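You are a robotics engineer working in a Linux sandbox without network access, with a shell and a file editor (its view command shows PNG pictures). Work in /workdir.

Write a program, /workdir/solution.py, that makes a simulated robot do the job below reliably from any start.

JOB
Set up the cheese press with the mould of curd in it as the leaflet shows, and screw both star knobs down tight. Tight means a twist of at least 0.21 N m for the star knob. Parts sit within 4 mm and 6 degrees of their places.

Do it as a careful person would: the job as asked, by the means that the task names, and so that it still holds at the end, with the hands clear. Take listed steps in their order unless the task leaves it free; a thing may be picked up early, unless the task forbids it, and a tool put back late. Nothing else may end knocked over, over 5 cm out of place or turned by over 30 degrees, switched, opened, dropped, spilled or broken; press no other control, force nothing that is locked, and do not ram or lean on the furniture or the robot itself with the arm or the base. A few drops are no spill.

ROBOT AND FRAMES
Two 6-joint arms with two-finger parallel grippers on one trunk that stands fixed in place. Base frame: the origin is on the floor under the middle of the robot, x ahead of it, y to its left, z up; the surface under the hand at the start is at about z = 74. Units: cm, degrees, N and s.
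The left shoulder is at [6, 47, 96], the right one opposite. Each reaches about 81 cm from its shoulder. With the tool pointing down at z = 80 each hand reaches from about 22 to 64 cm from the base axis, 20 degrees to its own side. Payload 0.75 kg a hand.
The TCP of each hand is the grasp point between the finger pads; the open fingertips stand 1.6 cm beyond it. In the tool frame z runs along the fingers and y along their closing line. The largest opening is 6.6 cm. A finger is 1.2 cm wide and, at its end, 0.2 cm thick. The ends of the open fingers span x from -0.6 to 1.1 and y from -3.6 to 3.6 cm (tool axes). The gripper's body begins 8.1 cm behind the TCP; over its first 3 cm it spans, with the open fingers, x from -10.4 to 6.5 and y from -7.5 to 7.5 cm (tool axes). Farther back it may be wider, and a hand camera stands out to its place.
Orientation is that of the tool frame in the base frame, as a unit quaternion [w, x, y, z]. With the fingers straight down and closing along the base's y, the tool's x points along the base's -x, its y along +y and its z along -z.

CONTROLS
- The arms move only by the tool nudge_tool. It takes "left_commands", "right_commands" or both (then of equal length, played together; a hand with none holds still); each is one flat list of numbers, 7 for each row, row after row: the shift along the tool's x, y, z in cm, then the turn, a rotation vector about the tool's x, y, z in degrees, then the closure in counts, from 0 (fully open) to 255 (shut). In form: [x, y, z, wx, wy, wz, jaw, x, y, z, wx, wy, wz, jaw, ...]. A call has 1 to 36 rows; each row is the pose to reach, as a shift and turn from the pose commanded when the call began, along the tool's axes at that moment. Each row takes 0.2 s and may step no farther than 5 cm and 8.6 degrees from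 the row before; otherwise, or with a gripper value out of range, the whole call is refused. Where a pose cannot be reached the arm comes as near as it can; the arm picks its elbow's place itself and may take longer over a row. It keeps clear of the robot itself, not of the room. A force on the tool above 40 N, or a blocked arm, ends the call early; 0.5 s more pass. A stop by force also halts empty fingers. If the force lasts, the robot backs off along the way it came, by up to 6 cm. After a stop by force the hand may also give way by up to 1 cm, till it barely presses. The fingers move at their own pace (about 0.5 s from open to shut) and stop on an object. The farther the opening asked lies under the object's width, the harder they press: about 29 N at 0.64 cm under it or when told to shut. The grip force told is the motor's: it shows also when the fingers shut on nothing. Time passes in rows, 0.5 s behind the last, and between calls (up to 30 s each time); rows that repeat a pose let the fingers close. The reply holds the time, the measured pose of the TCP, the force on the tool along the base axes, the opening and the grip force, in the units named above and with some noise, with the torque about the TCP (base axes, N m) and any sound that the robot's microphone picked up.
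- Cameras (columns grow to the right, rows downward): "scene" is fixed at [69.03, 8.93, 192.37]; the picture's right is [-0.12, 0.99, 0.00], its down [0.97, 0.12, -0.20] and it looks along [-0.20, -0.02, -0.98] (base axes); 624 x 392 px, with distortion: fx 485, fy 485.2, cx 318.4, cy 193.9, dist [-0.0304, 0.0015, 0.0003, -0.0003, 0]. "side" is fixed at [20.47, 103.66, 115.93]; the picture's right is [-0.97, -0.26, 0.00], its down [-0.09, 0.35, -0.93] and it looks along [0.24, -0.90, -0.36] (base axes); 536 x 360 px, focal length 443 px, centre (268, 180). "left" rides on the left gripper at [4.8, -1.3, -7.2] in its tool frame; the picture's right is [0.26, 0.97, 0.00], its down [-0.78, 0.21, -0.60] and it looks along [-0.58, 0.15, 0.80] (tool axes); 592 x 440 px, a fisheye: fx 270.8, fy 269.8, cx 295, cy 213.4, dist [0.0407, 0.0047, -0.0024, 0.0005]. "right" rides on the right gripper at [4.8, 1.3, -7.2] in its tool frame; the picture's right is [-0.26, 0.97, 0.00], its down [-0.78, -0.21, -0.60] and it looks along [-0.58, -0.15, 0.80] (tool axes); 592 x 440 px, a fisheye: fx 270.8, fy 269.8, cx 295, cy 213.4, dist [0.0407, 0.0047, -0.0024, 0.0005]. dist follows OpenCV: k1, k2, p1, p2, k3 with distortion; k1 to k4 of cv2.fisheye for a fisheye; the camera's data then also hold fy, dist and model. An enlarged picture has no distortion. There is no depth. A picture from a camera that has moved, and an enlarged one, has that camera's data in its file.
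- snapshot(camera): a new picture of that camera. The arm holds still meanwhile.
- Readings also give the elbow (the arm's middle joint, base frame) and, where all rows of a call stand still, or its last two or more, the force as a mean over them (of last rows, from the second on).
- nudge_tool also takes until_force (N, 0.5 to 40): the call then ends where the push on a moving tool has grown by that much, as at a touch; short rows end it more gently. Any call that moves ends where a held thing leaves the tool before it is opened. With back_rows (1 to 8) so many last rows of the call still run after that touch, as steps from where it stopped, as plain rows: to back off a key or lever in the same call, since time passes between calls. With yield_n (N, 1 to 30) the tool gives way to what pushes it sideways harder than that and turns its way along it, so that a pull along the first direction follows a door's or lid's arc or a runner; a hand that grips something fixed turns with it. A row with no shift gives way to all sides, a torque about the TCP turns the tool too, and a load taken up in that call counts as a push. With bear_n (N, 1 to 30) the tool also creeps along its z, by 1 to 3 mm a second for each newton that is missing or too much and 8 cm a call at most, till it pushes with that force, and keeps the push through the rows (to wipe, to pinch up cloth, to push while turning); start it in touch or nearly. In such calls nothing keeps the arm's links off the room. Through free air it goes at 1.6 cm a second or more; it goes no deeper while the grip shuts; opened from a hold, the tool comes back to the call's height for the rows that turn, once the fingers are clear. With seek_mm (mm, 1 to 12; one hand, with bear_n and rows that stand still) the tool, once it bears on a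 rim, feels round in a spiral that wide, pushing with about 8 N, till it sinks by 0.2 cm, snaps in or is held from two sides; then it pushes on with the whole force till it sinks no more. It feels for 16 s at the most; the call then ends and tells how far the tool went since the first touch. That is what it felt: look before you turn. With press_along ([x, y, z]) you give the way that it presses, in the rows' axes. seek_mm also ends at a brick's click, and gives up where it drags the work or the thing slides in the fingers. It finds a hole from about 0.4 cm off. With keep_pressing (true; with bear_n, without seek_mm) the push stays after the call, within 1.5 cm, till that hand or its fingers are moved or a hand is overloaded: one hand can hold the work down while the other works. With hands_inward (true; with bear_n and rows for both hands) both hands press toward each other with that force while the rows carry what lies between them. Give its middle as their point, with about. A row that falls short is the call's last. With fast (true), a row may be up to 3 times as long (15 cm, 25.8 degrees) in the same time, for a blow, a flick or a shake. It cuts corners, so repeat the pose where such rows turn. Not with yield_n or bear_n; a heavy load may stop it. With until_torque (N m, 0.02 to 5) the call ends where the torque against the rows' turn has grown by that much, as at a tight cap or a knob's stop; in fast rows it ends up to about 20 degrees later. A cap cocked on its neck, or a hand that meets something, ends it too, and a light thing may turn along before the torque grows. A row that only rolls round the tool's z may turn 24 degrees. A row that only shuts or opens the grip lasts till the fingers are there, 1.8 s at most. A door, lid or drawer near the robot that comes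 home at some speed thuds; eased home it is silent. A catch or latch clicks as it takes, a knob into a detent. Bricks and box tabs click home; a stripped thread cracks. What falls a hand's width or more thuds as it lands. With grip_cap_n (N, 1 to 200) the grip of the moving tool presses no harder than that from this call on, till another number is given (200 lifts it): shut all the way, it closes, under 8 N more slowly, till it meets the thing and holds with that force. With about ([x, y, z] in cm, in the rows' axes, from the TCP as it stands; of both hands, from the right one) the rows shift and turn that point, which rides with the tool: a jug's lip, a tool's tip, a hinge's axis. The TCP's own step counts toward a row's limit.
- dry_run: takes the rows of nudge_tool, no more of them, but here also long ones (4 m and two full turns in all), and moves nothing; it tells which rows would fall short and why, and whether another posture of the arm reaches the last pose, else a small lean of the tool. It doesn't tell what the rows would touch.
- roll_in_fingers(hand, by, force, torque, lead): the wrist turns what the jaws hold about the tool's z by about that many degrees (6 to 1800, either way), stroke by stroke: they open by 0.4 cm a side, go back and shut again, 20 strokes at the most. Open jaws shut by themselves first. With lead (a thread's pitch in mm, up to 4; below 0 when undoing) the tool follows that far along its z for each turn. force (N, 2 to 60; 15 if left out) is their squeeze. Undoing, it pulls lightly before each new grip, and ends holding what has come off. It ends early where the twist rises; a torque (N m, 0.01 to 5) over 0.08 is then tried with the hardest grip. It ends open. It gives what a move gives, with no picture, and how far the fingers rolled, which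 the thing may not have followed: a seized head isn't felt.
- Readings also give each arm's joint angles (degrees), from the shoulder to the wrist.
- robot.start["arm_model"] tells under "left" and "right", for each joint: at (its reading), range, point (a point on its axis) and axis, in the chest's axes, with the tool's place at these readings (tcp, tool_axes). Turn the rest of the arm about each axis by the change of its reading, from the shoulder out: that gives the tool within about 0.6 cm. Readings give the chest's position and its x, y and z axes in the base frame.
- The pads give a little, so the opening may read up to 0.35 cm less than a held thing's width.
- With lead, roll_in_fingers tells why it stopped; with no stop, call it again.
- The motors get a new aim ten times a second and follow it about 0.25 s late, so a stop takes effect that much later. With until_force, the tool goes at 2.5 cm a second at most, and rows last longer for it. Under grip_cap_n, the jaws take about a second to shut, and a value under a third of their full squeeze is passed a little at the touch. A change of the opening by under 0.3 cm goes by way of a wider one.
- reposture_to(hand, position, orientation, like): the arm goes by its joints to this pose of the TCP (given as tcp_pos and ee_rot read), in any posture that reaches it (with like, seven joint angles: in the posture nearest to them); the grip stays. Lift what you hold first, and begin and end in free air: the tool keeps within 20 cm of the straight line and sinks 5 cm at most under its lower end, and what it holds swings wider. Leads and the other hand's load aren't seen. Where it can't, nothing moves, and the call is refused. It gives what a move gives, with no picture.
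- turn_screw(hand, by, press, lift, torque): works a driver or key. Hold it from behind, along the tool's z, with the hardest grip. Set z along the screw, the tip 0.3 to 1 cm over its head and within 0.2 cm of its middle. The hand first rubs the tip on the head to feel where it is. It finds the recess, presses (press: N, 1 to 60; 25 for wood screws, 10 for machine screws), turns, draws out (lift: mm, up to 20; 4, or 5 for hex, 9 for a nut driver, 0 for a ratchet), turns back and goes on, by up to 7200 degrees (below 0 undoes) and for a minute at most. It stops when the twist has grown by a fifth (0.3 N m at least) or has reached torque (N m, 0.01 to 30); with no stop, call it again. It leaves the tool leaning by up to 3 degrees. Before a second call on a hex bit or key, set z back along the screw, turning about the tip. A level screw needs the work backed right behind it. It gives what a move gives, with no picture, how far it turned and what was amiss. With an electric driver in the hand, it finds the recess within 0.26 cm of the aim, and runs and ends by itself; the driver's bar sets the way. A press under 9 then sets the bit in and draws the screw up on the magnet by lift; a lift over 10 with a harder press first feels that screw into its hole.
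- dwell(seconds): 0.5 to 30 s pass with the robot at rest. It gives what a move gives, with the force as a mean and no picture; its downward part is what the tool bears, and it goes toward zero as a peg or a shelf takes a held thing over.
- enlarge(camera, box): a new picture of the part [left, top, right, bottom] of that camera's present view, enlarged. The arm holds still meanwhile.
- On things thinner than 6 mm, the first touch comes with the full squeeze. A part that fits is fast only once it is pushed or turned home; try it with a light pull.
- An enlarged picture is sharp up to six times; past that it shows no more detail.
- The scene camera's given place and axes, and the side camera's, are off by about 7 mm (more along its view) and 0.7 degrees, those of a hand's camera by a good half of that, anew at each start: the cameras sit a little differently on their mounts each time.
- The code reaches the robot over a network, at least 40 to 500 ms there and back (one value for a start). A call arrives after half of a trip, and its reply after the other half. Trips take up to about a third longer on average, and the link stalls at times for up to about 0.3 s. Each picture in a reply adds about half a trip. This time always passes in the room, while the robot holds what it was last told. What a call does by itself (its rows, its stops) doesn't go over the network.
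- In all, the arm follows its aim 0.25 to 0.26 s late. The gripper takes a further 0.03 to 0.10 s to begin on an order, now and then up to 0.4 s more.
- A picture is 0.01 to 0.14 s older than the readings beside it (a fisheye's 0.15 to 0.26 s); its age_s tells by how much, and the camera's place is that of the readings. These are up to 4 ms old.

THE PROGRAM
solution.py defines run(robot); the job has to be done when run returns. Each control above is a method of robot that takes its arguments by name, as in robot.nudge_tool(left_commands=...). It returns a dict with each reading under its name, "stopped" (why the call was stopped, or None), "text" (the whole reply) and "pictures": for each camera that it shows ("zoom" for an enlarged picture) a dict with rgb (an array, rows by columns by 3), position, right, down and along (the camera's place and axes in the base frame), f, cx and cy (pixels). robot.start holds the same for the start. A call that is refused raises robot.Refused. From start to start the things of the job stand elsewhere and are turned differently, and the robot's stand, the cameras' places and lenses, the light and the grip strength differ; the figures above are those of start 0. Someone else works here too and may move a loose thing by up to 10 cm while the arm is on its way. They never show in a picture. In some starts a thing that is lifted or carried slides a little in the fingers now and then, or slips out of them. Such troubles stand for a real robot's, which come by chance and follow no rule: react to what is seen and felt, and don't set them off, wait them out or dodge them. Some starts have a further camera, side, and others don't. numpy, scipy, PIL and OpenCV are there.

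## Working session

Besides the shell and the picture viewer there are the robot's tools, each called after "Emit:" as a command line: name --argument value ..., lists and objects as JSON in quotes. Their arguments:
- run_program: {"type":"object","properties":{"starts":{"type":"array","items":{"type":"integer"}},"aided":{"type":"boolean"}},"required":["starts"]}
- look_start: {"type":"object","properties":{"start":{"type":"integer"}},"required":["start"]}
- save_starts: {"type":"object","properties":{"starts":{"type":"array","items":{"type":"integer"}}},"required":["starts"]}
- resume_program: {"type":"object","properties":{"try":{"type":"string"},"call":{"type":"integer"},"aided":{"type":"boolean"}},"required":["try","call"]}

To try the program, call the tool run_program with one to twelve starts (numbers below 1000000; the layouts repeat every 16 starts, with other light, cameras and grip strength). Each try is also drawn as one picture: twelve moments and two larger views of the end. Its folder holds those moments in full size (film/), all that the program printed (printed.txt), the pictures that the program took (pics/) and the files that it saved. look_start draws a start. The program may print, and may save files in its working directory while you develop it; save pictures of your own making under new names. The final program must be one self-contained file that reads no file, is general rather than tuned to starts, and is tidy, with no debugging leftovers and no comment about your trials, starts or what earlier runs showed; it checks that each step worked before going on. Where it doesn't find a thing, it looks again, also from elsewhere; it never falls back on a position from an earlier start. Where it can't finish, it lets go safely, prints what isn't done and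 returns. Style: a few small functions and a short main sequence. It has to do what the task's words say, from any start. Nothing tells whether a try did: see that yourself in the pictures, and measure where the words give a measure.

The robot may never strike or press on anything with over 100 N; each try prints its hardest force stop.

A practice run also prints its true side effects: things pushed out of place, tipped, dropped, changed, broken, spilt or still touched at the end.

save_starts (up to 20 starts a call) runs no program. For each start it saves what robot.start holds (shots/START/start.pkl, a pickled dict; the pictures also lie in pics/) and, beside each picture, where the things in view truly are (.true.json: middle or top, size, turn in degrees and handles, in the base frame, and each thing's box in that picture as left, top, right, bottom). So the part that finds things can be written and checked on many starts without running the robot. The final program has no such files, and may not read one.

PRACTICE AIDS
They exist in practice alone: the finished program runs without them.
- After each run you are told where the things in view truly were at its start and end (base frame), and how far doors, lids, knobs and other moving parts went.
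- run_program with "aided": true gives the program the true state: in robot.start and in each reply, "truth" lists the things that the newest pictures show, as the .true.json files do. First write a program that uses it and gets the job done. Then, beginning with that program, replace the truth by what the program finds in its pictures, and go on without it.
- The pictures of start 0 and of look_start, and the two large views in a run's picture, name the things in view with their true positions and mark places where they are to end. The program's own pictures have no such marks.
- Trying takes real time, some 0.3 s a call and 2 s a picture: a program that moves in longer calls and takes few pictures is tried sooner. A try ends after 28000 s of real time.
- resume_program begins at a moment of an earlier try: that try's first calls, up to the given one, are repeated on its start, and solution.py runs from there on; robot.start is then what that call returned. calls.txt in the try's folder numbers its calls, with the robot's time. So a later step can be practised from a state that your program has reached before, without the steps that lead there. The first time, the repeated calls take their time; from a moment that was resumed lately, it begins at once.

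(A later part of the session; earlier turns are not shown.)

```bash
cd /workdir; ls; ls src dev; wc -l src/*.py
```

```text
data
dev
pics
runs
shots
solution.py
src
start0
dev:
an1.py
an2.py
an3.py
an_joint.py
an_tau.py
base0.py
build.py
cam0.py
fits.py
kin.py
lib.py
loc0.py
mont.py
rec.py
show.sh
st.py
t_base.py
t_col.py
t_find.py
t_finger.py
t_parts.py
t_parts2.py
t_plan.py
t_reach.py
t_spring.py
tools.py
tr.py
x_a.py
x_b.py
x_c.py
x_d.py
x_e.py
x_survey.py

src:
a_geometry.py
b_shapes.py
c_parts.py
d_vision.py
e_table.py
f_survey.py
g_arm.py
h_room.py
i_plan.py
j_skills.py
k_screw.py
l_main.py
   85 src/a_geometry.py
  103 src/b_shapes.py
  149 src/c_parts.py
  162 src/d_vision.py
  132 src/e_table.py
  118 src/f_survey.py
  241 src/g_arm.py
  166 src/h_room.py
  188 src/i_plan.py
   93 src/j_skills.py
   40 src/k_screw.py
   37 src/l_main.py
 1514 total
```

```bash
cd /workdir; cat src/a_geometry.py src/b_shapes.py src/c_parts.py
```

```text
"""Sets up the cheese press as its leaflet shows and screws both star knobs tight.

Lengths are in cm and angles in degrees. A pose is a 4 x 4 matrix in the frame of a map of
the table's wood grain, which also tells the hand cameras where they truly are.
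"""
import itertools
from contextlib import suppress
from functools import cached_property, lru_cache

import cv2
import numpy as np
from numpy.linalg import inv, norm
from scipy.optimize import least_squares
from scipy.spatial.transform import Rotation

cv2.setNumThreads(1)
TABLE = 74.0
RANDOM = np.random.default_rng(0)


class Trouble(Exception):
    """A step did not work out."""


# ---------------------------------------------------------------- poses

def pose(place=(0, 0, 0), axes=np.eye(3)):
    place, axes = np.asarray(place, float), np.asarray(axes, float)
    T = np.zeros(np.broadcast_shapes(place.shape[:-1], axes.shape[:-2]) + (4, 4))
    T[..., :3, :3], T[..., :3, 3], T[..., 3, 3] = axes, place, 1
    return T


def shift(x=0, y=0, z=0):
    return pose(np.stack(np.broadcast_arrays(x, y, z), -1))


def turn(axis, angle):
    i, j = {"x": (1, 2), "y": (2, 0), "z": (0, 1)}[axis]
    angle = np.radians(angle)
    T = np.tile(np.eye(4), np.shape(angle) + (1, 1))
    T[..., i, i] = T[..., j, j] = np.cos(angle)
    T[..., j, i], T[..., i, j] = np.sin(angle), -np.sin(angle)
    return T


def motion(step):
    """The pose for a shift and a rotation vector, six numbers in all."""
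    step = np.asarray(step, float)
    return pose(step[..., :3], Rotation.from_rotvec(step[..., 3:], degrees=True).as_matrix())


def as_step(T):
    return np.concatenate([T[..., :3, 3], Rotation.from_matrix(T[..., :3, :3]).as_rotvec(degrees=True)], -1)


def between(A, B):
    """The step from pose A to pose B, along the axes of A."""
    return as_step(inv(A) @ B)


def carry(T, points):
    return points @ np.swapaxes(T[..., :3, :3], -1, -2) + (T[:3, 3] if T.ndim == 2 else T[:, None, :3, 3])


def heading(T):
    return np.degrees(np.arctan2(T[1, 0] - T[0, 1], T[0, 0] + T[1, 1]))


def slant(T):
    return np.degrees(np.arccos(np.clip(T[2, 2], -1, 1)))


def upright(T):
    return pose(T[:3, 3]) @ turn("z", heading(T))


def unit(v):
    return v / np.maximum(norm(v, axis=-1, keepdims=True), 1e-9)


def wrap(angle, period=360):
    return (angle + period / 2) % period - period / 2


# ---------------------------------------------------------------- shapes

class Shape:
    """Solids, which hide and obstruct, and the edges that a camera sees of them."""

    def __init__(self, spacing=0.5, detail=0.015):
        self.spacing, self.detail = spacing, detail
        self.solids = np.zeros((0, 13), np.float32)
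        self.edges = np.zeros((0, 7))
        self.points = np.zeros((0, 3))

    def wire(self, path, radius=0.0, seen=True):
        """An edge along a path, or both outlines of a round bar along it."""
        path = np.asarray(path, float)
        way = np.r_[0, np.cumsum(norm(np.diff(path, axis=0), axis=1))]
        count = max(2, int(way[-1] / self.spacing))
        at = (np.arange(count) + 0.5) / count * way[-1]
        along = lambda s: np.stack([np.interp(s, way, column) for column in path.T], -1)
        radii = np.interp(at, way, np.broadcast_to(radius, way.shape))
        samples = np.c_[along(at), unit(along(at + 0.02) - along(at - 0.02)), radii]
        self.points = np.r_[self.points, samples[:, :3]]
        if seen:
            self.edges = np.r_[self.edges, samples, samples[radii > 0] * [1, 1, 1, 1, 1, 1, -1]]
        return self

    def outline(self, x, y, z, a, b, r, seen=True):
        """A level rectangle with half sides a and b and corners of radius r."""
        angle = np.radians(np.arange(4)[:, None] * 90 + np.linspace(0.01, 89.99, 13)).ravel()
        c, s = np.cos(angle), np.sin(angle)
        path = np.c_[x + np.sign(c) * (a - r) + r * c, y + np.sign(s) * (b - r) + r * s, z + 0 * c]
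        return self.wire(np.r_[path, path[:1]], seen=seen)

    def taper(self, low, high, wall=0.0, seen="low high side"):
        """The solid between two outlines; with a wall it is hollow."""
        self.solids = np.r_[self.solids, np.float32([[*low, *high, wall]])]
        self.outline(*low, seen="low" in seen).outline(*high, seen="high" in seen)
        if wall:
            self.outline(*high[:3], *np.maximum(np.array(high[3:]) - wall, 0), seen="high" in seen)
        corners = {tuple((x + i * (a - r), y + j * (b - r), z) for x, y, z, a, b, r in (low, high))
                   for i in (-1, 1) for j in (-1, 1)}
        for corner in sorted(corners):
            self.wire(corner, (low[5], high[5]), seen="side" in seen)
        return self

    def box(self, a, b, z0, z1, r=0.0, at=(0, 0), **more):
        return self.taper((*at, z0, a, b, r), (*at, z1, a, b, r), **more)

    def round(self, r, z0, z1, top=None, at=(0, 0), **more):
        return self.taper((*at, z0, r, r, r), (*at, z1, *[top or r] * 3), **more)

    def ring(self, r, z, at=(0, 0)):
        return self.outline(*at, z, r, r, r)

    @cached_property
    def middle(self):
        return (self.points.max(0) + self.points.min(0)) / 2

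    @cached_property
    def half(self):
        return np.ptp(self.points, axis=0) / 2 + 0.2

    @cached_property
    def probes(self):
        """The outermost points, thinned out."""
        points = self.points[np.argsort(-norm(self.points - self.middle, axis=1))]
        return points[np.unique(points // 0.9, axis=0, return_index=True)[1]]

    def distance(self, points, within):
        """The distance of points from the solids, where it is less than `within`."""
        result = np.full(len(points), within, np.float32)
        near = np.all(abs(points - self.middle) < self.half + within, 1)
        px, py, pz = np.float32(points[near].T[:, :, None])
        low, high, wall = self.solids.T[:6, None], self.solids.T[6:12, None], self.solids[:, 12]
        x, y, _, a, b, r = low + np.clip((pz - low[2]) / (high[2] - low[2]), 0, 1) * (high - low)
        corner = lambda u, v: np.hypot(np.maximum(u, 0), np.maximum(v, 0)) + np.minimum(np.maximum(u, v), 0)
        side = corner(abs(px - x) - a + r, abs(py - y) - b + r) - r
        side = np.where(wall > 0, abs(side + wall / 2) - wall / 2, side)
        result[near] = corner(side, np.maximum(low[2] - pz, pz - high[2])).min(1, initial=within)
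        return result


def clearance(shape, poses, other, place, within):
    """The gaps between a shape at some poses and another shape, where they are less than `within`."""
    relative, gaps = inv(place) @ poses, np.full(len(poses), float(within))
    near = np.all(abs(carry(relative, shape.middle[None])[:, 0] - other.middle) < other.half + norm(shape.half) + within, 1)
    if near.any():
        for a, b, T in ((shape, other, relative[near]), (other, shape, inv(relative[near]))):
            found = b.distance(carry(T, a.probes).reshape(-1, 3), within).reshape(len(T), -1)
            gaps[near] = np.minimum(gaps[near], found.min(1))
    return gaps


def in_sight(points, eye, solids):
    """Which points no solid hides from the eye; solids are given as shape, pose and margin."""
    steps = np.minimum(0.9 * 1.09 ** np.arange(40) - 0.85, norm(eye - points, axis=1)[:, None] - 3.5)
    trace = points[:, None] + steps[..., None] * unit(eye - points)[:, None]
    free = np.ones(len(points), bool)
    for shape, place, margin in solids:
        gaps = shape.distance(carry(inv(place), trace[free].reshape(-1, 3)), margin + 0.1)
        free[free] = gaps.reshape(-1, 40).min(1) > margin
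    return free


# ---------------------------------------------------------------- the parts; x is the long side, z = 0 the foot

PLATE_TOP, ROD_TOP, ROD_SPAN = 2.95, 22.5, 10.0
SIDES = (-1, 1)


def base_shape():
    shape = Shape(0.4).box(12.97, 7.97, 0.4, PLATE_TOP, 0.2)
    for k in SIDES:
        at = (k * ROD_SPAN, 0)
        shape.round(0.89, PLATE_TOP, 3.4, at=at, seen="high side").round(0.37, 3.4, ROD_TOP - 0.1, at=at, seen="side")
        shape.round(0.37, ROD_TOP - 0.1, ROD_TOP, 0.31, at=at, seen="high")
        for at in ((4 * k, 5.95), (4 * k, -5.95), (7.45 * k, 0)):
            shape.round(0.4, PLATE_TOP, 3.6, at=at, seen="side").round(0.4, 3.6, 4.15, 0.12, at=at, seen="side high")
    return shape


def grid_shape():
    shape = Shape(0.4).box(6.55, 5.05, 0, 0.7)
    for k in SIDES:
        shape.box(0.22, 1.5, 0.7, 4.18, at=(5.88 * k, 0), seen="high side")
        for at in ((3.25 * k, 3.25), (3.25 * k, -3.25)):
            shape.round(0.4, 0.7, 1.4, at=at, seen="side").round(0.4, 1.4, 2.1, 0.1, at=at, seen="")
    for k in range(-4, 5, 2):
        shape.outline(1.1 * k, 0, 0.7, 0.195, 4.0, 0)
    return shape


def knob_shape():
    shape = Shape(0.12).round(0.88, 0, 1.1, seen="low side").round(1.42, 1.1, 2.08, seen="")
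    angle = np.radians(np.arange(0, 361, 5))
    rim = (1.565 + 0.145 * np.cos(6 * angle))[:, None] * np.c_[np.cos(angle), np.sin(angle)]
    for z in (1.09, 2.07):
        shape.wire(np.c_[rim, 0 * angle + z])
    for lobe in rim[:-1:12]:
        shape.round(0.45, 1.1, 2.08, at=lobe * (1 - 0.45 / 1.71), seen="side")
    return shape


def spring_shape():
    shape = Shape(0.15, detail=0.035).round(0.75, 0.15, 3.05, wall=0.16, seen="side")
    angle = np.radians(np.arange(0, 361, 10))
    for z in (0.2, 3.0):
        shape.wire(np.c_[0.665 * np.cos(angle), 0.665 * np.sin(angle), 0 * angle + z], 0.085)
    return shape


def board_shape():
    shape = Shape(0.4).box(5.5, 8, 0, 0.8)
    for k in SIDES:
        shape.round(0.9, 0.8, 1.8, at=(2.5 * k, -0.5), seen="side")
        shape.round(0.36, 0.8, 2.4, at=(2.5 * k, -5.5), seen="side high")
    return shape


@lru_cache(maxsize=64)
def finger_shape(width):
    """The two fingers in the tool's frame, without their roots."""
    shape = Shape(0.25)
    for k in SIDES:
        shape.taper((-0.13, k * (width / 2 + 1.56), -3.5, 1.89, 1.0, 0), (0.35, k * (width / 2 + 0.05), 1.6, 0.5, 0.05, 0),
                    seen="high side")
    return shape


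@lru_cache(maxsize=64)
def palm_shape(width, side):
    """The roots of the fingers, the rail, the cameras and the wrist."""
    shape = Shape(1.0).box(2.4, 7.5, -11.1, -8.1).box(3.2, 3.2, -HAND - 2, -11.1, 1.5)
    for k in SIDES:
        shape.taper((0.1, k * (width / 2 + 1.9), -5.0, 2.6, 1.15, 0), (-0.1, k * (width / 2 + 1.56), -3.4, 1.95, 1.0, 0))
        shape.box(2.7, 1.15, -8.1, -5.0, 0.3, (0.15, k * (width / 2 + 1.9)))
    return shape.box(1.4, 1.3, -10.0, -7.1, at=(5.2, -1.4 if side == "left" else 1.4)).box(2.6, 2.3, -14, -8.1, at=(-7.9, 0))


HAND = 19.97
FOREARM_SHAPE = Shape(1.5).box(17, 3.2, -3.2, 3.2, 1.0, (15, 0))
BASE, GRID, KNOB, SPRING, BOARD = base_shape(), grid_shape(), knob_shape(), spring_shape(), board_shape()
PAN = Shape(0.4).box(6.97, 5.48, 0, 2.4, 0.6, wall=0.24, seen="low high").box(6.8, 5.3, 0, 0.25, 0.6, seen="")
MOULD = Shape(0.3).round(4.1, 0, 7.2, wall=0.24).round(3.82, 0, 5.1, seen="")
FOLLOWER = Shape(0.25).round(3.6, 0, 0.69).round(1.1, 0.69, 3.8, seen="high side").round(1.1, 3.8, 4, 0.9, seen="high")
BLOCK = Shape(0.25).round(2.4, 0, 5.6)
BAR = Shape(0.3).box(12, 2, 0, 1.97).ring(0.5, 1.97, (ROD_SPAN, 0)).ring(0.5, 1.97, (-ROD_SPAN, 0))
WASHER = Shape(0.12).round(1.4, 0, 0.5).ring(0.58, 0.5)
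LEAFLET = Shape(1.0).taper((9.6, 0, 0, 9.6, 21, 0), (13.6, 0, 26.5, 0.2, 21, 0), seen="low side")
STAND = Shape(2.0).box(9, 70, 0, 9.5, at=(9, 0))
SPINS = np.arange(0, 360, 15)


class Kind:
    """A kind of thing: its shape, its looks from above, and the ways to hold it.

    `period` is the turn after which it looks the same, 0 if it is round. `colour` is that of
    its `face` (half sides, corner radius, height) against the table.
    """

    def __init__(self, name, shape, period, colour, face, *ways):
        self.name, self.shape, self.period, self.colour, self.face = name, shape, period, colour, face
        self.holds = np.array(sum(ways, []), float)
        self.radius = norm(shape.half[:2]) if period > 60 else shape.half[0]


def holds(places, thick, beyond=0.8, effort=0):
    """Places for the pads (x, y, z, heading), where the thing is so thick and the fingertips reach so far beyond."""
    return [(*place, thick, beyond, effort) for place in places]


def all_round(height, spins=SPINS):
    return [(0, 0, height, spin) for spin in spins]


def along(xs, ys, height):
    return [(x, y, height, spin) for x in xs for y in ys for spin in (0, 180)]


def across(xs, ys, height):
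    return [(x, y, height, spin) for x in xs for y in ys for spin in (90, 270)]


KINDS = {kind.name: kind for kind in (
    Kind("base", BASE, 180, (-0.36, -0.34, 0.42), (13, 8, 0.2, PLATE_TOP)),
    Kind("leaflet", LEAFLET, 360, (0.35, -0.33, 0.42), (7, 21, 0, 6.2)),
    Kind("peg board", BOARD, 360, (-0.72, 0.02, -0.08), (5.5, 8, 0, 0.8)),
    Kind("draining grid", GRID, 180, (-0.42, -0.82, 0.77), (6.55, 5.05, 0, 0.7),
         holds(across([-5.88, 5.88], [0], 3.1), 0.5, 1.0), holds(across([-5.88, 5.88], [-0.7, 0.7], 3.2), 0.5, 0.7, 12),
         holds(along([-5.88, 5.88], [0], 3.3), 3.0, 0.8, 30)),
    Kind("follower", FOLLOWER, 0, (-0.44, -0.98, 0.85), (3.6, 3.6, 3.6, 0.7), holds(all_round(3.0), 2.2)),
    Kind("whey pan", PAN, 180, (0.25, -0.29, 0.3), (7, 5.5, 0.6, 2.0),
         holds(along([-3, 0, 3], [-5.36, 5.36], 1.75) + across([-6.85, 6.85], [-2.5, 0, 2.5], 1.75), 0.3)),
    Kind("cross bar", BAR, 180, (0.23, -0.2, 0.14), (12, 2, 0, 2), holds(along(range(-6, 7, 2), [0], 1.3), 4.0, 0.7)),
    Kind("mould", MOULD, 0, (0.08, -0.34, 0.25), (4.1, 4.1, 4.1, 4.2),
         holds([(3.95 * np.cos(np.radians(a)), 3.95 * np.sin(np.radians(a)), 6.55, a + 90 * k) for a in SPINS for k in SIDES], 0.3)),
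    Kind("pressing block", BLOCK, 0, (0.28, -0.21, 0.19), (2.4, 2.4, 2.4, 4.2),
         holds(all_round(4.2), 4.8, 1.0), holds(all_round(4.9), 4.8, 0.4, 15)),
    Kind("star knob", KNOB, 60, (-1.08, -0.23, 0.35), (1.5, 1.5, 1.5, 2.1), holds(all_round(1.6, range(0, 360, 60)), 3.1, 0.6)),
    Kind("washer", WASHER, 0, (-0.45, -0.09, -0.8), (1.4, 1.4, 1.4, 0.5),
         holds(all_round(0.25), 2.8, 0.5), holds(all_round(0.15), 2.8, 0.0, 10)),
    Kind("spring", SPRING, 0, (0.0, -0.27, 0.35), (0.8, 0.8, 0.8, 1.7),
         holds(all_round(2.2), 1.6), holds(all_round(2.6), 1.6, 0.6, 15)))}


class Thing:
    """One thing in the room; it is `seated` once it has its place in the press."""

    def __init__(self, kind, place):
        self.kind, self.name, self.shape, self.pose = kind, kind.name, kind.shape, place
        self.seated, self.entry = kind.name == "base", 0.0
```

```bash
cd /workdir; cat src/g_arm.py src/h_room.py
```

```text
# ---------------------------------------------------------------- the arms

UPPER_ARM, ELBOW_OFFSET, FOREARM = 30.0, 6.0, 30.0
LOWEST = np.array([-170, -100, 24, -168, 16, -170])
HIGHEST = np.array([170, 70, 160, 168, 122, 170])
OPEN = 6.6
DOWN = turn("y", 180)


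def tool(place, yaw, lean=0):
    """A pose of the tool that points down and leans its tip out along yaw."""
    return pose(place) @ turn("z", yaw) @ turn("y", -np.asarray(lean)) @ DOWN


def slack(joints):
    """How far the joints stay from their limits, and the wrist from lying straight."""
    return np.minimum(joints - LOWEST, HIGHEST - joints).min(-1)


class Linkage:
    """The kinematics of one arm as drawn."""

    def __init__(self, shoulder):
        self.shoulder = np.asarray(shoulder)
        self.mirror = np.array([1, 0, 0, 1, 0, 1]) * (-np.sign(shoulder[1]) - 1) + 1

    def frames(self, joints):
        """The poses of the elbow, whose x runs along the forearm, and of the tool."""
        q = np.moveaxis(joints * self.mirror, -1, 0)
        elbow = (pose(self.shoulder) @ turn("z", q[0]) @ turn("y", q[1])
                 @ shift(ELBOW_OFFSET, 0, UPPER_ARM) @ turn("y", q[2] - 90))
        wrist = elbow @ shift(FOREARM) @ turn("x", q[3]) @ turn("y", q[4]) @ turn("x", q[5])
        return elbow, wrist @ turn("y", 90) @ shift(z=HAND)

    def forward(self, joints):
        return self.frames(joints)[1]

    def inverse(self, T):
        x, y, z = np.moveaxis(T[..., :3, 3] - HAND * T[..., :3, 2] - self.shoulder, -1, 0)
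        reach, upper = np.sqrt(x * x + y * y + z * z), np.hypot(UPPER_ARM, ELBOW_OFFSET)
        angle = lambda y, x: np.degrees(np.arctan2(y, x))
        corner = lambda a, b: np.degrees(np.arccos(np.clip((a * a + reach ** 2 - b * b) / (2 * a * reach), -1, 1)))
        yaw, rise = angle(y, x), angle(z, np.hypot(x, y))
        lift = 90 - rise - corner(upper, FOREARM) - angle(ELBOW_OFFSET, UPPER_ARM)
        pitch = corner(FOREARM, upper) - rise
        H = turn("y", -pitch) @ turn("z", -yaw) @ T @ turn("y", -90)
        wrist = (angle(H[..., 1, 0], -H[..., 2, 0]), angle(np.hypot(H[..., 1, 0], H[..., 2, 0]), H[..., 0, 0]),
                 angle(H[..., 0, 1], H[..., 0, 2]))
        return np.stack([yaw, lift, pitch + 90 - lift, *wrist], -1) * self.mirror

    def lead(self, joints, way):
        """How far the commands must run ahead of joints that move this way, for friction and weight."""
        elbow, T = self.frames(joints + np.r_[np.zeros((1, 6)), np.eye(6)])
        height = (elbow @ [8.6, 0, 0, 1.22] + T @ [-1.3, 0, -6.8, 0.65])[:, 2]
        load = 5.6 * (height[0] - height[1:])
        friction = np.array([0.16, 0.0, 0.2, 0.22, 0.22, 0.2]) + abs(load) * [0, 0.185, 0.12, 0.1, 0.1, 0]
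        return way * friction - load * [0, 0.22, 0.09, 0.2, 0.2, 0]


class Calibration:
    """Learns from located pictures where the tool truly is for given joint readings."""
    SPREAD = np.r_[[1.5] * 3, [0.7, 0.7, 1.0], [3.0] * 6, [0.1] * 3, [0.3] * 3]

    def __init__(self, linkage):
        self.linkage, self.errors = linkage, np.zeros(18)
        self.joints, self.poses, self.noise = np.zeros((0, 6)), np.zeros((0, 4, 4)), np.zeros((0, 6))
        self.weights = np.zeros((0, 6))

    def rigid(self, joints, errors):
        return self.stand(errors) @ self.linkage.forward(joints + errors[6:12]) @ motion(errors[12:])

    @staticmethod
    def stand(errors):
        return shift(45, 0, TABLE) @ motion(errors[:6]) @ shift(-45, 0, -TABLE)

    def likeness(self, joints):
        return np.exp(-0.5 * ((joints[..., None, :] - self.joints) ** 2).sum(-1) / 30 ** 2)

    def add(self, joints, T, noise):
        self.joints, self.poses, self.noise = [np.r_[old[-59:], [new]] for old, new in
                                               zip((self.joints, self.poses, self.noise), (joints, T, noise))]
        misses = lambda errors: between(self.rigid(self.joints, errors), self.poses)
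        local = np.array([0.1] * 3 + [0.2] * 3)
        costs = lambda errors: np.r_[(misses(errors) / np.hypot(self.noise, local)).ravel(), errors / self.SPREAD]
        self.errors = least_squares(costs, self.errors, loss="soft_l1", max_nfev=6).x
        age = 1 - 0.5 ** np.arange(len(self.joints))[::-1, None]
        noise = (self.noise / local) ** 2 + 0.6 * age
        self.weights = np.stack([np.linalg.solve(self.likeness(self.joints) + np.diag(n), m)
                                 for n, m in zip(noise.T, misses(self.errors).T)], 1)

    def forward(self, joints):
        return self.rigid(joints, self.errors) @ motion(self.likeness(joints) @ self.weights)

    def frames(self, joints):
        return self.stand(self.errors) @ self.linkage.frames(joints + self.errors[6:12])[0], self.forward(joints)

    def rough_inverse(self, T):
        return self.linkage.inverse(inv(self.stand(self.errors)) @ T @ inv(motion(self.errors[12:]))) - self.errors[6:12]

    def inverse(self, T):
        return self.rough_inverse(T @ motion(-self.likeness(self.rough_inverse(T)) @ self.weights))


def spaced(poses, pace):
    """Picks rows out of a dense way of poses, setting out and ending gently."""
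    steps = between(poses[:-1], poses[1:])
    way = np.r_[0, np.cumsum(np.maximum(norm(steps[:, :3], axis=1) / 4.2, norm(steps[:, 3:], axis=1) / 7.5))]
    count = int(way[-1] / pace + 0.8) + 1
    speeds = np.minimum(1, 0.55 + 0.45 * np.minimum(np.arange(count), np.arange(count)[::-1]))
    return np.interp(np.cumsum(speeds) / speeds.sum() * way[-1], way + 1e-9 * np.arange(len(way)), np.arange(len(way)))


class Load:
    """A held thing: its pose in the tool as it was taken and as last seen, and where it came from."""

    def __init__(self, thing, grip, thick, origin):
        self.thing, self.taken, self.grip, self.thick, self.origin = thing, grip, grip, thick, origin


class Arm:
    """One arm, moved in true poses."""

    def __init__(self, robot, side):
        self.robot, self.side = robot, side
        self.linkage = Linkage(np.add(robot.start["arm_model"][side]["point"][1], robot.start["chest position"]))
        self.calibration = Calibration(self.linkage)
        self.read(robot.start)
        self.command, self.jaw = self.reading, 0.0
        self.mount = inv(self.reading) @ View(robot.start["pictures"][side]).pose
        self.trim, self.load = np.zeros((2, 6)), None

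    def read(self, reply):
        w, x, y, z = reply[self.side + "_ee_rot"]
        self.reading = pose(reply[self.side + "_tcp_pos"], Rotation.from_quat([x, y, z, w]).as_matrix())
        self.joints = np.delete(reply[self.side + "_joint angles"], 2)
        self.width, self.twist = reply[self.side + "_width"], reply[self.side + "_moment"][2]
        self.reply = reply

    @property
    def pose(self):
        return self.calibration.forward(self.joints)

    @property
    def holding(self):
        return bool(self.load) and 0.5 * self.load.thick - 0.03 < self.width < self.load.thick + 0.6

    def send(self, commands, **options):
        """Plays commanded poses as rows; tells whether they ran to their end."""
        for first in range(0, len(commands), 36):
            rows = between(self.command, commands[first:first + 36])
            rows = np.c_[rows, np.full(len(rows), self.jaw)].ravel().tolist()
            self.read(self.robot.nudge_tool(**{self.side + "_commands": rows}, **options))
            self.command = commands[first:first + 36][-1]
            if self.reply["stopped"]:
                self.command = self.reading
                return False
        return True

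    def rest(self):
        self.send(np.array([self.command] * 2))

    def open_to(self, width):
        self.jaw = float(np.clip(255 * (1 - width / OPEN), 0, 255))
        self.rest()

    def dip(self, depth, centre=False):
        """Sinks by the shoulder alone, straight down at the shoulder's height, while friction holds the other joints."""
        way, start = np.array([0, np.sign(depth), 0, 0, 0, 0]), self.linkage.inverse(self.command)
        goal = self.joints + self.linkage.lead(self.joints, way) + np.where(way, self.trim[int(depth < 0)], self.trim.mean(0))
        goal[1] += np.degrees(depth / norm(self.pose[:2, 3] - self.linkage.shoulder[:2]))
        goal = goal if centre else np.where(way, goal, start)
        self.send(self.linkage.forward(np.r_[np.linspace(start, goal, 6)[1:], [goal]]))

    def anchor(self):
        """Makes the commanded pose known, in free air."""
        T = self.linkage.forward(self.joints + self.linkage.lead(self.joints, 0))
        x, y, z, w = Rotation.from_matrix(T[:3, :3]).as_quat().tolist()
        self.read(self.robot.reposture_to(hand=self.side, position=T[:3, 3].tolist(), orientation=[w, x, y, z],
                                          like=np.insert(self.joints, 2, 0).tolist()))
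        self.command = T

    def follow(self, path, pace=1.0, free=True, rest=1, **options):
        """Moves along a dense path of joint angles, with commands that make up for friction."""
        path = np.r_[[self.joints], path]
        index = spaced(self.linkage.forward(path), pace)
        path = np.stack([np.interp(np.r_[0, index], np.arange(len(path)), column) for column in path.T], 1)
        lead, commands = self.linkage.inverse(self.command) - self.joints, []
        for k in range(1, len(path)):
            change = path[min(k + 1, len(path) - 1)] - path[k - 1] if len(path) > 4 else path[-1] - path[0]
            moving, way = abs(change) > 0.07, np.sign(change)
            trim = np.where(way > 0, *self.trim)
            lead = np.where(moving, self.linkage.lead(path[k], way) + trim, lead)
            commands.append(path[k] + lead)
        commands = fill_in(self.command, self.linkage.forward(np.array(commands + commands[-1:] * rest)))
        if not self.send(commands, **options):
            return False
        if free:
            miss = np.clip(path[-1] - self.joints, -0.6, 0.6) * moving
            self.trim = np.clip(self.trim + 0.3 * miss * [way > 0, way < 0], -1, 1)
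        return True

    def line(self, goal, start=None):
        """The joint angles along the straight way to a pose."""
        start = self.pose if start is None else start
        step = between(start, goal)
        count = int(max(norm(step[:3]), norm(step[3:]) / 2)) + 2
        return self.calibration.inverse(start @ motion(np.linspace(0, 1, count)[1:, None] * step))

    def move(self, goal, pace=1.0, **options):
        path = self.line(goal)
        if slack(path).min() < -6:
            raise Trouble("a pose is out of reach")
        return self.follow(path, pace, **options)

    def miss(self, goal, point=np.eye(4)):
        """The shift and turn, along the base axes, that a point of the tool lacks to the goal."""
        here, there = self.pose @ point, goal @ point
        return as_step(pose(there[:3, 3] - here[:3, 3], there[:3, :3] @ here[:3, :3].T))

    def settle(self, goal, point=np.eye(4), level=0.07, height=0.25):
        """Takes out what friction has left of the way to a pose."""
        for _ in range(7):
            miss = self.miss(goal, point)
            if abs(miss[2]) > height or norm(miss[3:]) > 2:
                self.move(goal, 0.5, free=False)
            elif norm(miss[:2]) > level:
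                self.send(np.array([shift(*0.9 * miss[:2]) @ self.command] * 2))
            else:
                return


def fill_in(start, poses):
    """Adds poses wherever a step is too long for one row."""
    result = []
    for before, after in zip([start, *poses], poses):
        step = between(before, after)
        count = int(max(norm(step[:3]) / 4.9, norm(step[3:]) / 8.4)) + 1
        result += [before @ motion(step * (k + 1) / count) for k in range(count)]
    return np.array(result)


# ---------------------------------------------------------------- the room

WANTED = ["leaflet", "peg board", "draining grid", "follower", "whey pan", "cross bar", "mould", "pressing block",
          "star knob", "star knob", "washer", "washer", "spring", "spring"]


class Room:
    """The arms, the things around them, and the looks that keep their poses known."""

    def __init__(self, robot):
        self.robot, self.things = robot, []
        self.arms = [Arm(robot, side) for side in ("left", "right")]
        self.scene = View(robot.start["pictures"]["scene"])
        for arm in self.arms:
            self.fit_mount(arm)
            arm.anchor()
            arm.move(shift(z=max(0, 106 - arm.pose[2, 3])) @ arm.pose)
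            self.park(arm)
        views = self.level_scene()
        self.map = TableMap(views)
        self.survey(views)
        for arm in self.arms:
            self.calibrate(arm)

    def named(self, name):
        return [thing for thing in self.things if thing.name == name]

    def zoom(self, camera, view, points):
        return View(self.robot.enlarge(camera=camera, box=view.frame(points))["pictures"]["zoom"], like=view)

    def tiles(self):
        """Enlarged pictures of the scene camera that cover the work top."""
        xs, ys = np.linspace(18, 84, 3), np.linspace(-64, 66, 4)
        return [self.zoom("scene", self.scene, np.array([[x, y, TABLE] for x in xs[i:i + 2] for y in ys[j:j + 2]]))
                for i in range(2) for j in range(3)]

    def level_scene(self):
        """Finds the base, and corrects the scene camera's pose so that the base stands upright on the table."""
        for _ in range(3):
            views = self.tiles()
            self.base = Survey(views).find(KINDS["base"], [])
            if self.base:
                close = self.zoom("scene", self.scene, carry(self.base.pose, BASE.points))
                fit = Fit([(BASE, self.base.pose)], [0.3, 0.3, 1, 0.8, 0.8, 0.5], self.base.pose, [close] + views)
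                self.base.pose = shift(*fit.pose[:2, 3], TABLE) @ turn("z", heading(fit.pose))
                for view in views + [self.scene]:
                    view.pose = self.base.pose @ inv(fit.pose) @ view.pose
                self.things = [self.base]
                return views
        raise Trouble("the base of the press was not found")

    def survey(self, views=None):
        """Finds anew all things that are not in the press."""
        if not views:
            for arm in self.arms:
                self.park(arm)
        survey, wanted = Survey(views or self.tiles()), list(WANTED)
        self.things = [thing for thing in self.things if thing.seated]
        for thing in self.things[1:]:
            wanted.remove(thing.name)
        for name in wanted:
            self.things += filter(None, [survey.find(KINDS[name], self.things)])

    def fit_mount(self, arm):
        """Finds from its picture of the fingers where a hand camera truly sits."""
        view = View(self.robot.start["pictures"][arm.side])
        fit = Fit([(finger_shape(arm.width), arm.reading)], [0.3, 0.3, 0.3, 0, 0, 0], arm.reading, [view])
        arm.mount = inv(fit.pose) @ view.pose

    def calibrate(self, arm):
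        """Learns the errors of an arm from looks in a few postures high over the table."""
        k = np.sign(arm.linkage.shoulder[1])
        for x, y, z, yaw, lean in ((36, 40, 108, 30, -10), (40, 15, 108, -80, 0), (62, 25, 106, -15, 25)):
            self.travel(arm, tool((x, k * y, z), k * yaw, lean))
            self.look(arm)
        self.park(arm)

    def obstacles(self, arm):
        return [thing for thing in self.things if not arm.load or thing is not arm.load.thing]

    def travel(self, arm, goal):
        for other in self.arms:
            if other is not arm:
                self.park(other)
        self.go(arm, arm.calibration.inverse(goal))

    def go(self, arm, joints):
        if abs(joints - arm.joints).max() > 3:
            path = route(arm, joints, round(arm.width + 0.1, 1), self.obstacles(arm), arm.load)
            if not arm.follow(path, 0.7 if arm.load else 0.9):
                raise Trouble("the arm met something on its way")

    def park(self, arm):
        k = np.sign(arm.linkage.shoulder[1])
        self.go(arm, arm.linkage.inverse(tool((30, k * 70, 108), k * 44)))

    def hiding(self, arm, things):
        """What may hide these things from the hand camera."""
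        if arm.load and arm.load.thing not in things:
            arm.load.thing.pose = arm.pose @ arm.load.grip
        others = screens([thing for thing in self.things if thing not in things
                          and norm(thing.pose[:2, 3] - arm.pose[:2, 3]) < 25 + thing.kind.radius], 0.1)
        return others + [(finger_shape(round(arm.width, 1)), arm.pose, 0.1)]

    def look(self, arm, at_press=False):
        """Takes a picture with the hand camera and learns from it where the hand truly is."""
        arm.rest()
        view = View(self.robot.snapshot(camera=arm.side)["pictures"][arm.side])
        view.pose = arm.pose @ arm.mount
        known = len(arm.calibration.joints) > 2
        covariance = self.map.locate(view, rough=False) if known else None
        if covariance is None:
            covariance = self.map.locate(view, rough=True)
        if at_press:
            covariance = self.fit_press(arm, view, covariance)
        if covariance is not None:
            noise = np.sqrt(np.diag(covariance).reshape(2, 3).mean(1)).repeat(3) + ([0.01] * 3 + [0.03] * 3)
            arm.calibration.add(arm.joints, view.pose @ inv(arm.mount), noise)
        view.pose = arm.pose @ arm.mount
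        return view

    def fit_press(self, arm, view, covariance):
        """Follows the press if it has moved, and refines the view's pose by it."""
        press = [thing for thing in self.things if thing.seated]
        others = self.hiding(arm, [self.base])
        if covariance is None:
            covariance = np.diag([0.3] * 3 + [0.6] * 3) ** 2
        else:
            fit = Fit([(BASE, self.base.pose)], [0.2, 0.2, 0, 0, 0, 0.5], self.base.pose, [view], others)
            if fit.match > 0.5 and norm(between(self.base.pose, fit.pose) * [1, 1, 0, 0, 0, 0.2]) > 0.12:
                for thing in press:
                    thing.pose = fit.change @ thing.pose
        spread = 2 * covariance + np.diag([0.05] * 3 + [0.03] * 3) ** 2
        fit = Fit([(BASE, self.base.pose)], spread, pose(view.pose[:3, 3]), [view], others)
        view.pose = inv(fit.change) @ view.pose
        return fit.covariance

    def close_up(self, arm, view, thing):
        """The view, and an enlarged part of it if the thing is small."""
        points = carry(thing.pose, thing.shape.points)
        if thing.kind.radius > 3 or not view.shows(view.project(points)).all():
            return [view]
        return [self.zoom(arm.side, view, np.r_[points + 0.4, points - 0.4])]

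    def measure(self, arm, view, thing, narrow, wide, frame=None):
        """Fits a thing near its pose, or farther off if it fits clearly better there; tells whether it is near."""
        views, others = self.close_up(arm, view, thing), self.hiding(arm, [thing])
        near, far = [Fit([(thing.shape, thing.pose)], spread, thing.pose if frame is None else frame, views, others)
                     for spread in (narrow, wide)]
        fit = far if far.match > near.match + 0.08 else near
        if fit.match < 0.45:
            raise Trouble(f"the {thing.name} is not seen where it should be")
        thing.pose = fit.pose
        return fit is near

    def watch(self, arm, at_press):
        """Checks that the load is still held, and measures how it lies in the fingers."""
        load, view = arm.load, self.look(arm, at_press)
        if not arm.holding:
            raise Trouble(f"the {load.thing.name} is not in the fingers")
        load.thing.pose, pads = arm.pose @ load.taken, upright(arm.pose @ shift(PAD_X, 0, TIP / 2) @ DOWN)
        firm = self.measure(arm, view, load.thing, [0.12, 0.08, 0.2, 1, 2, 1], [0.4, 0.1, 0.7, 2, 7, 2], pads)
        load.grip = inv(arm.pose) @ load.thing.pose
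        load.taken = load.taken if firm else load.grip
```

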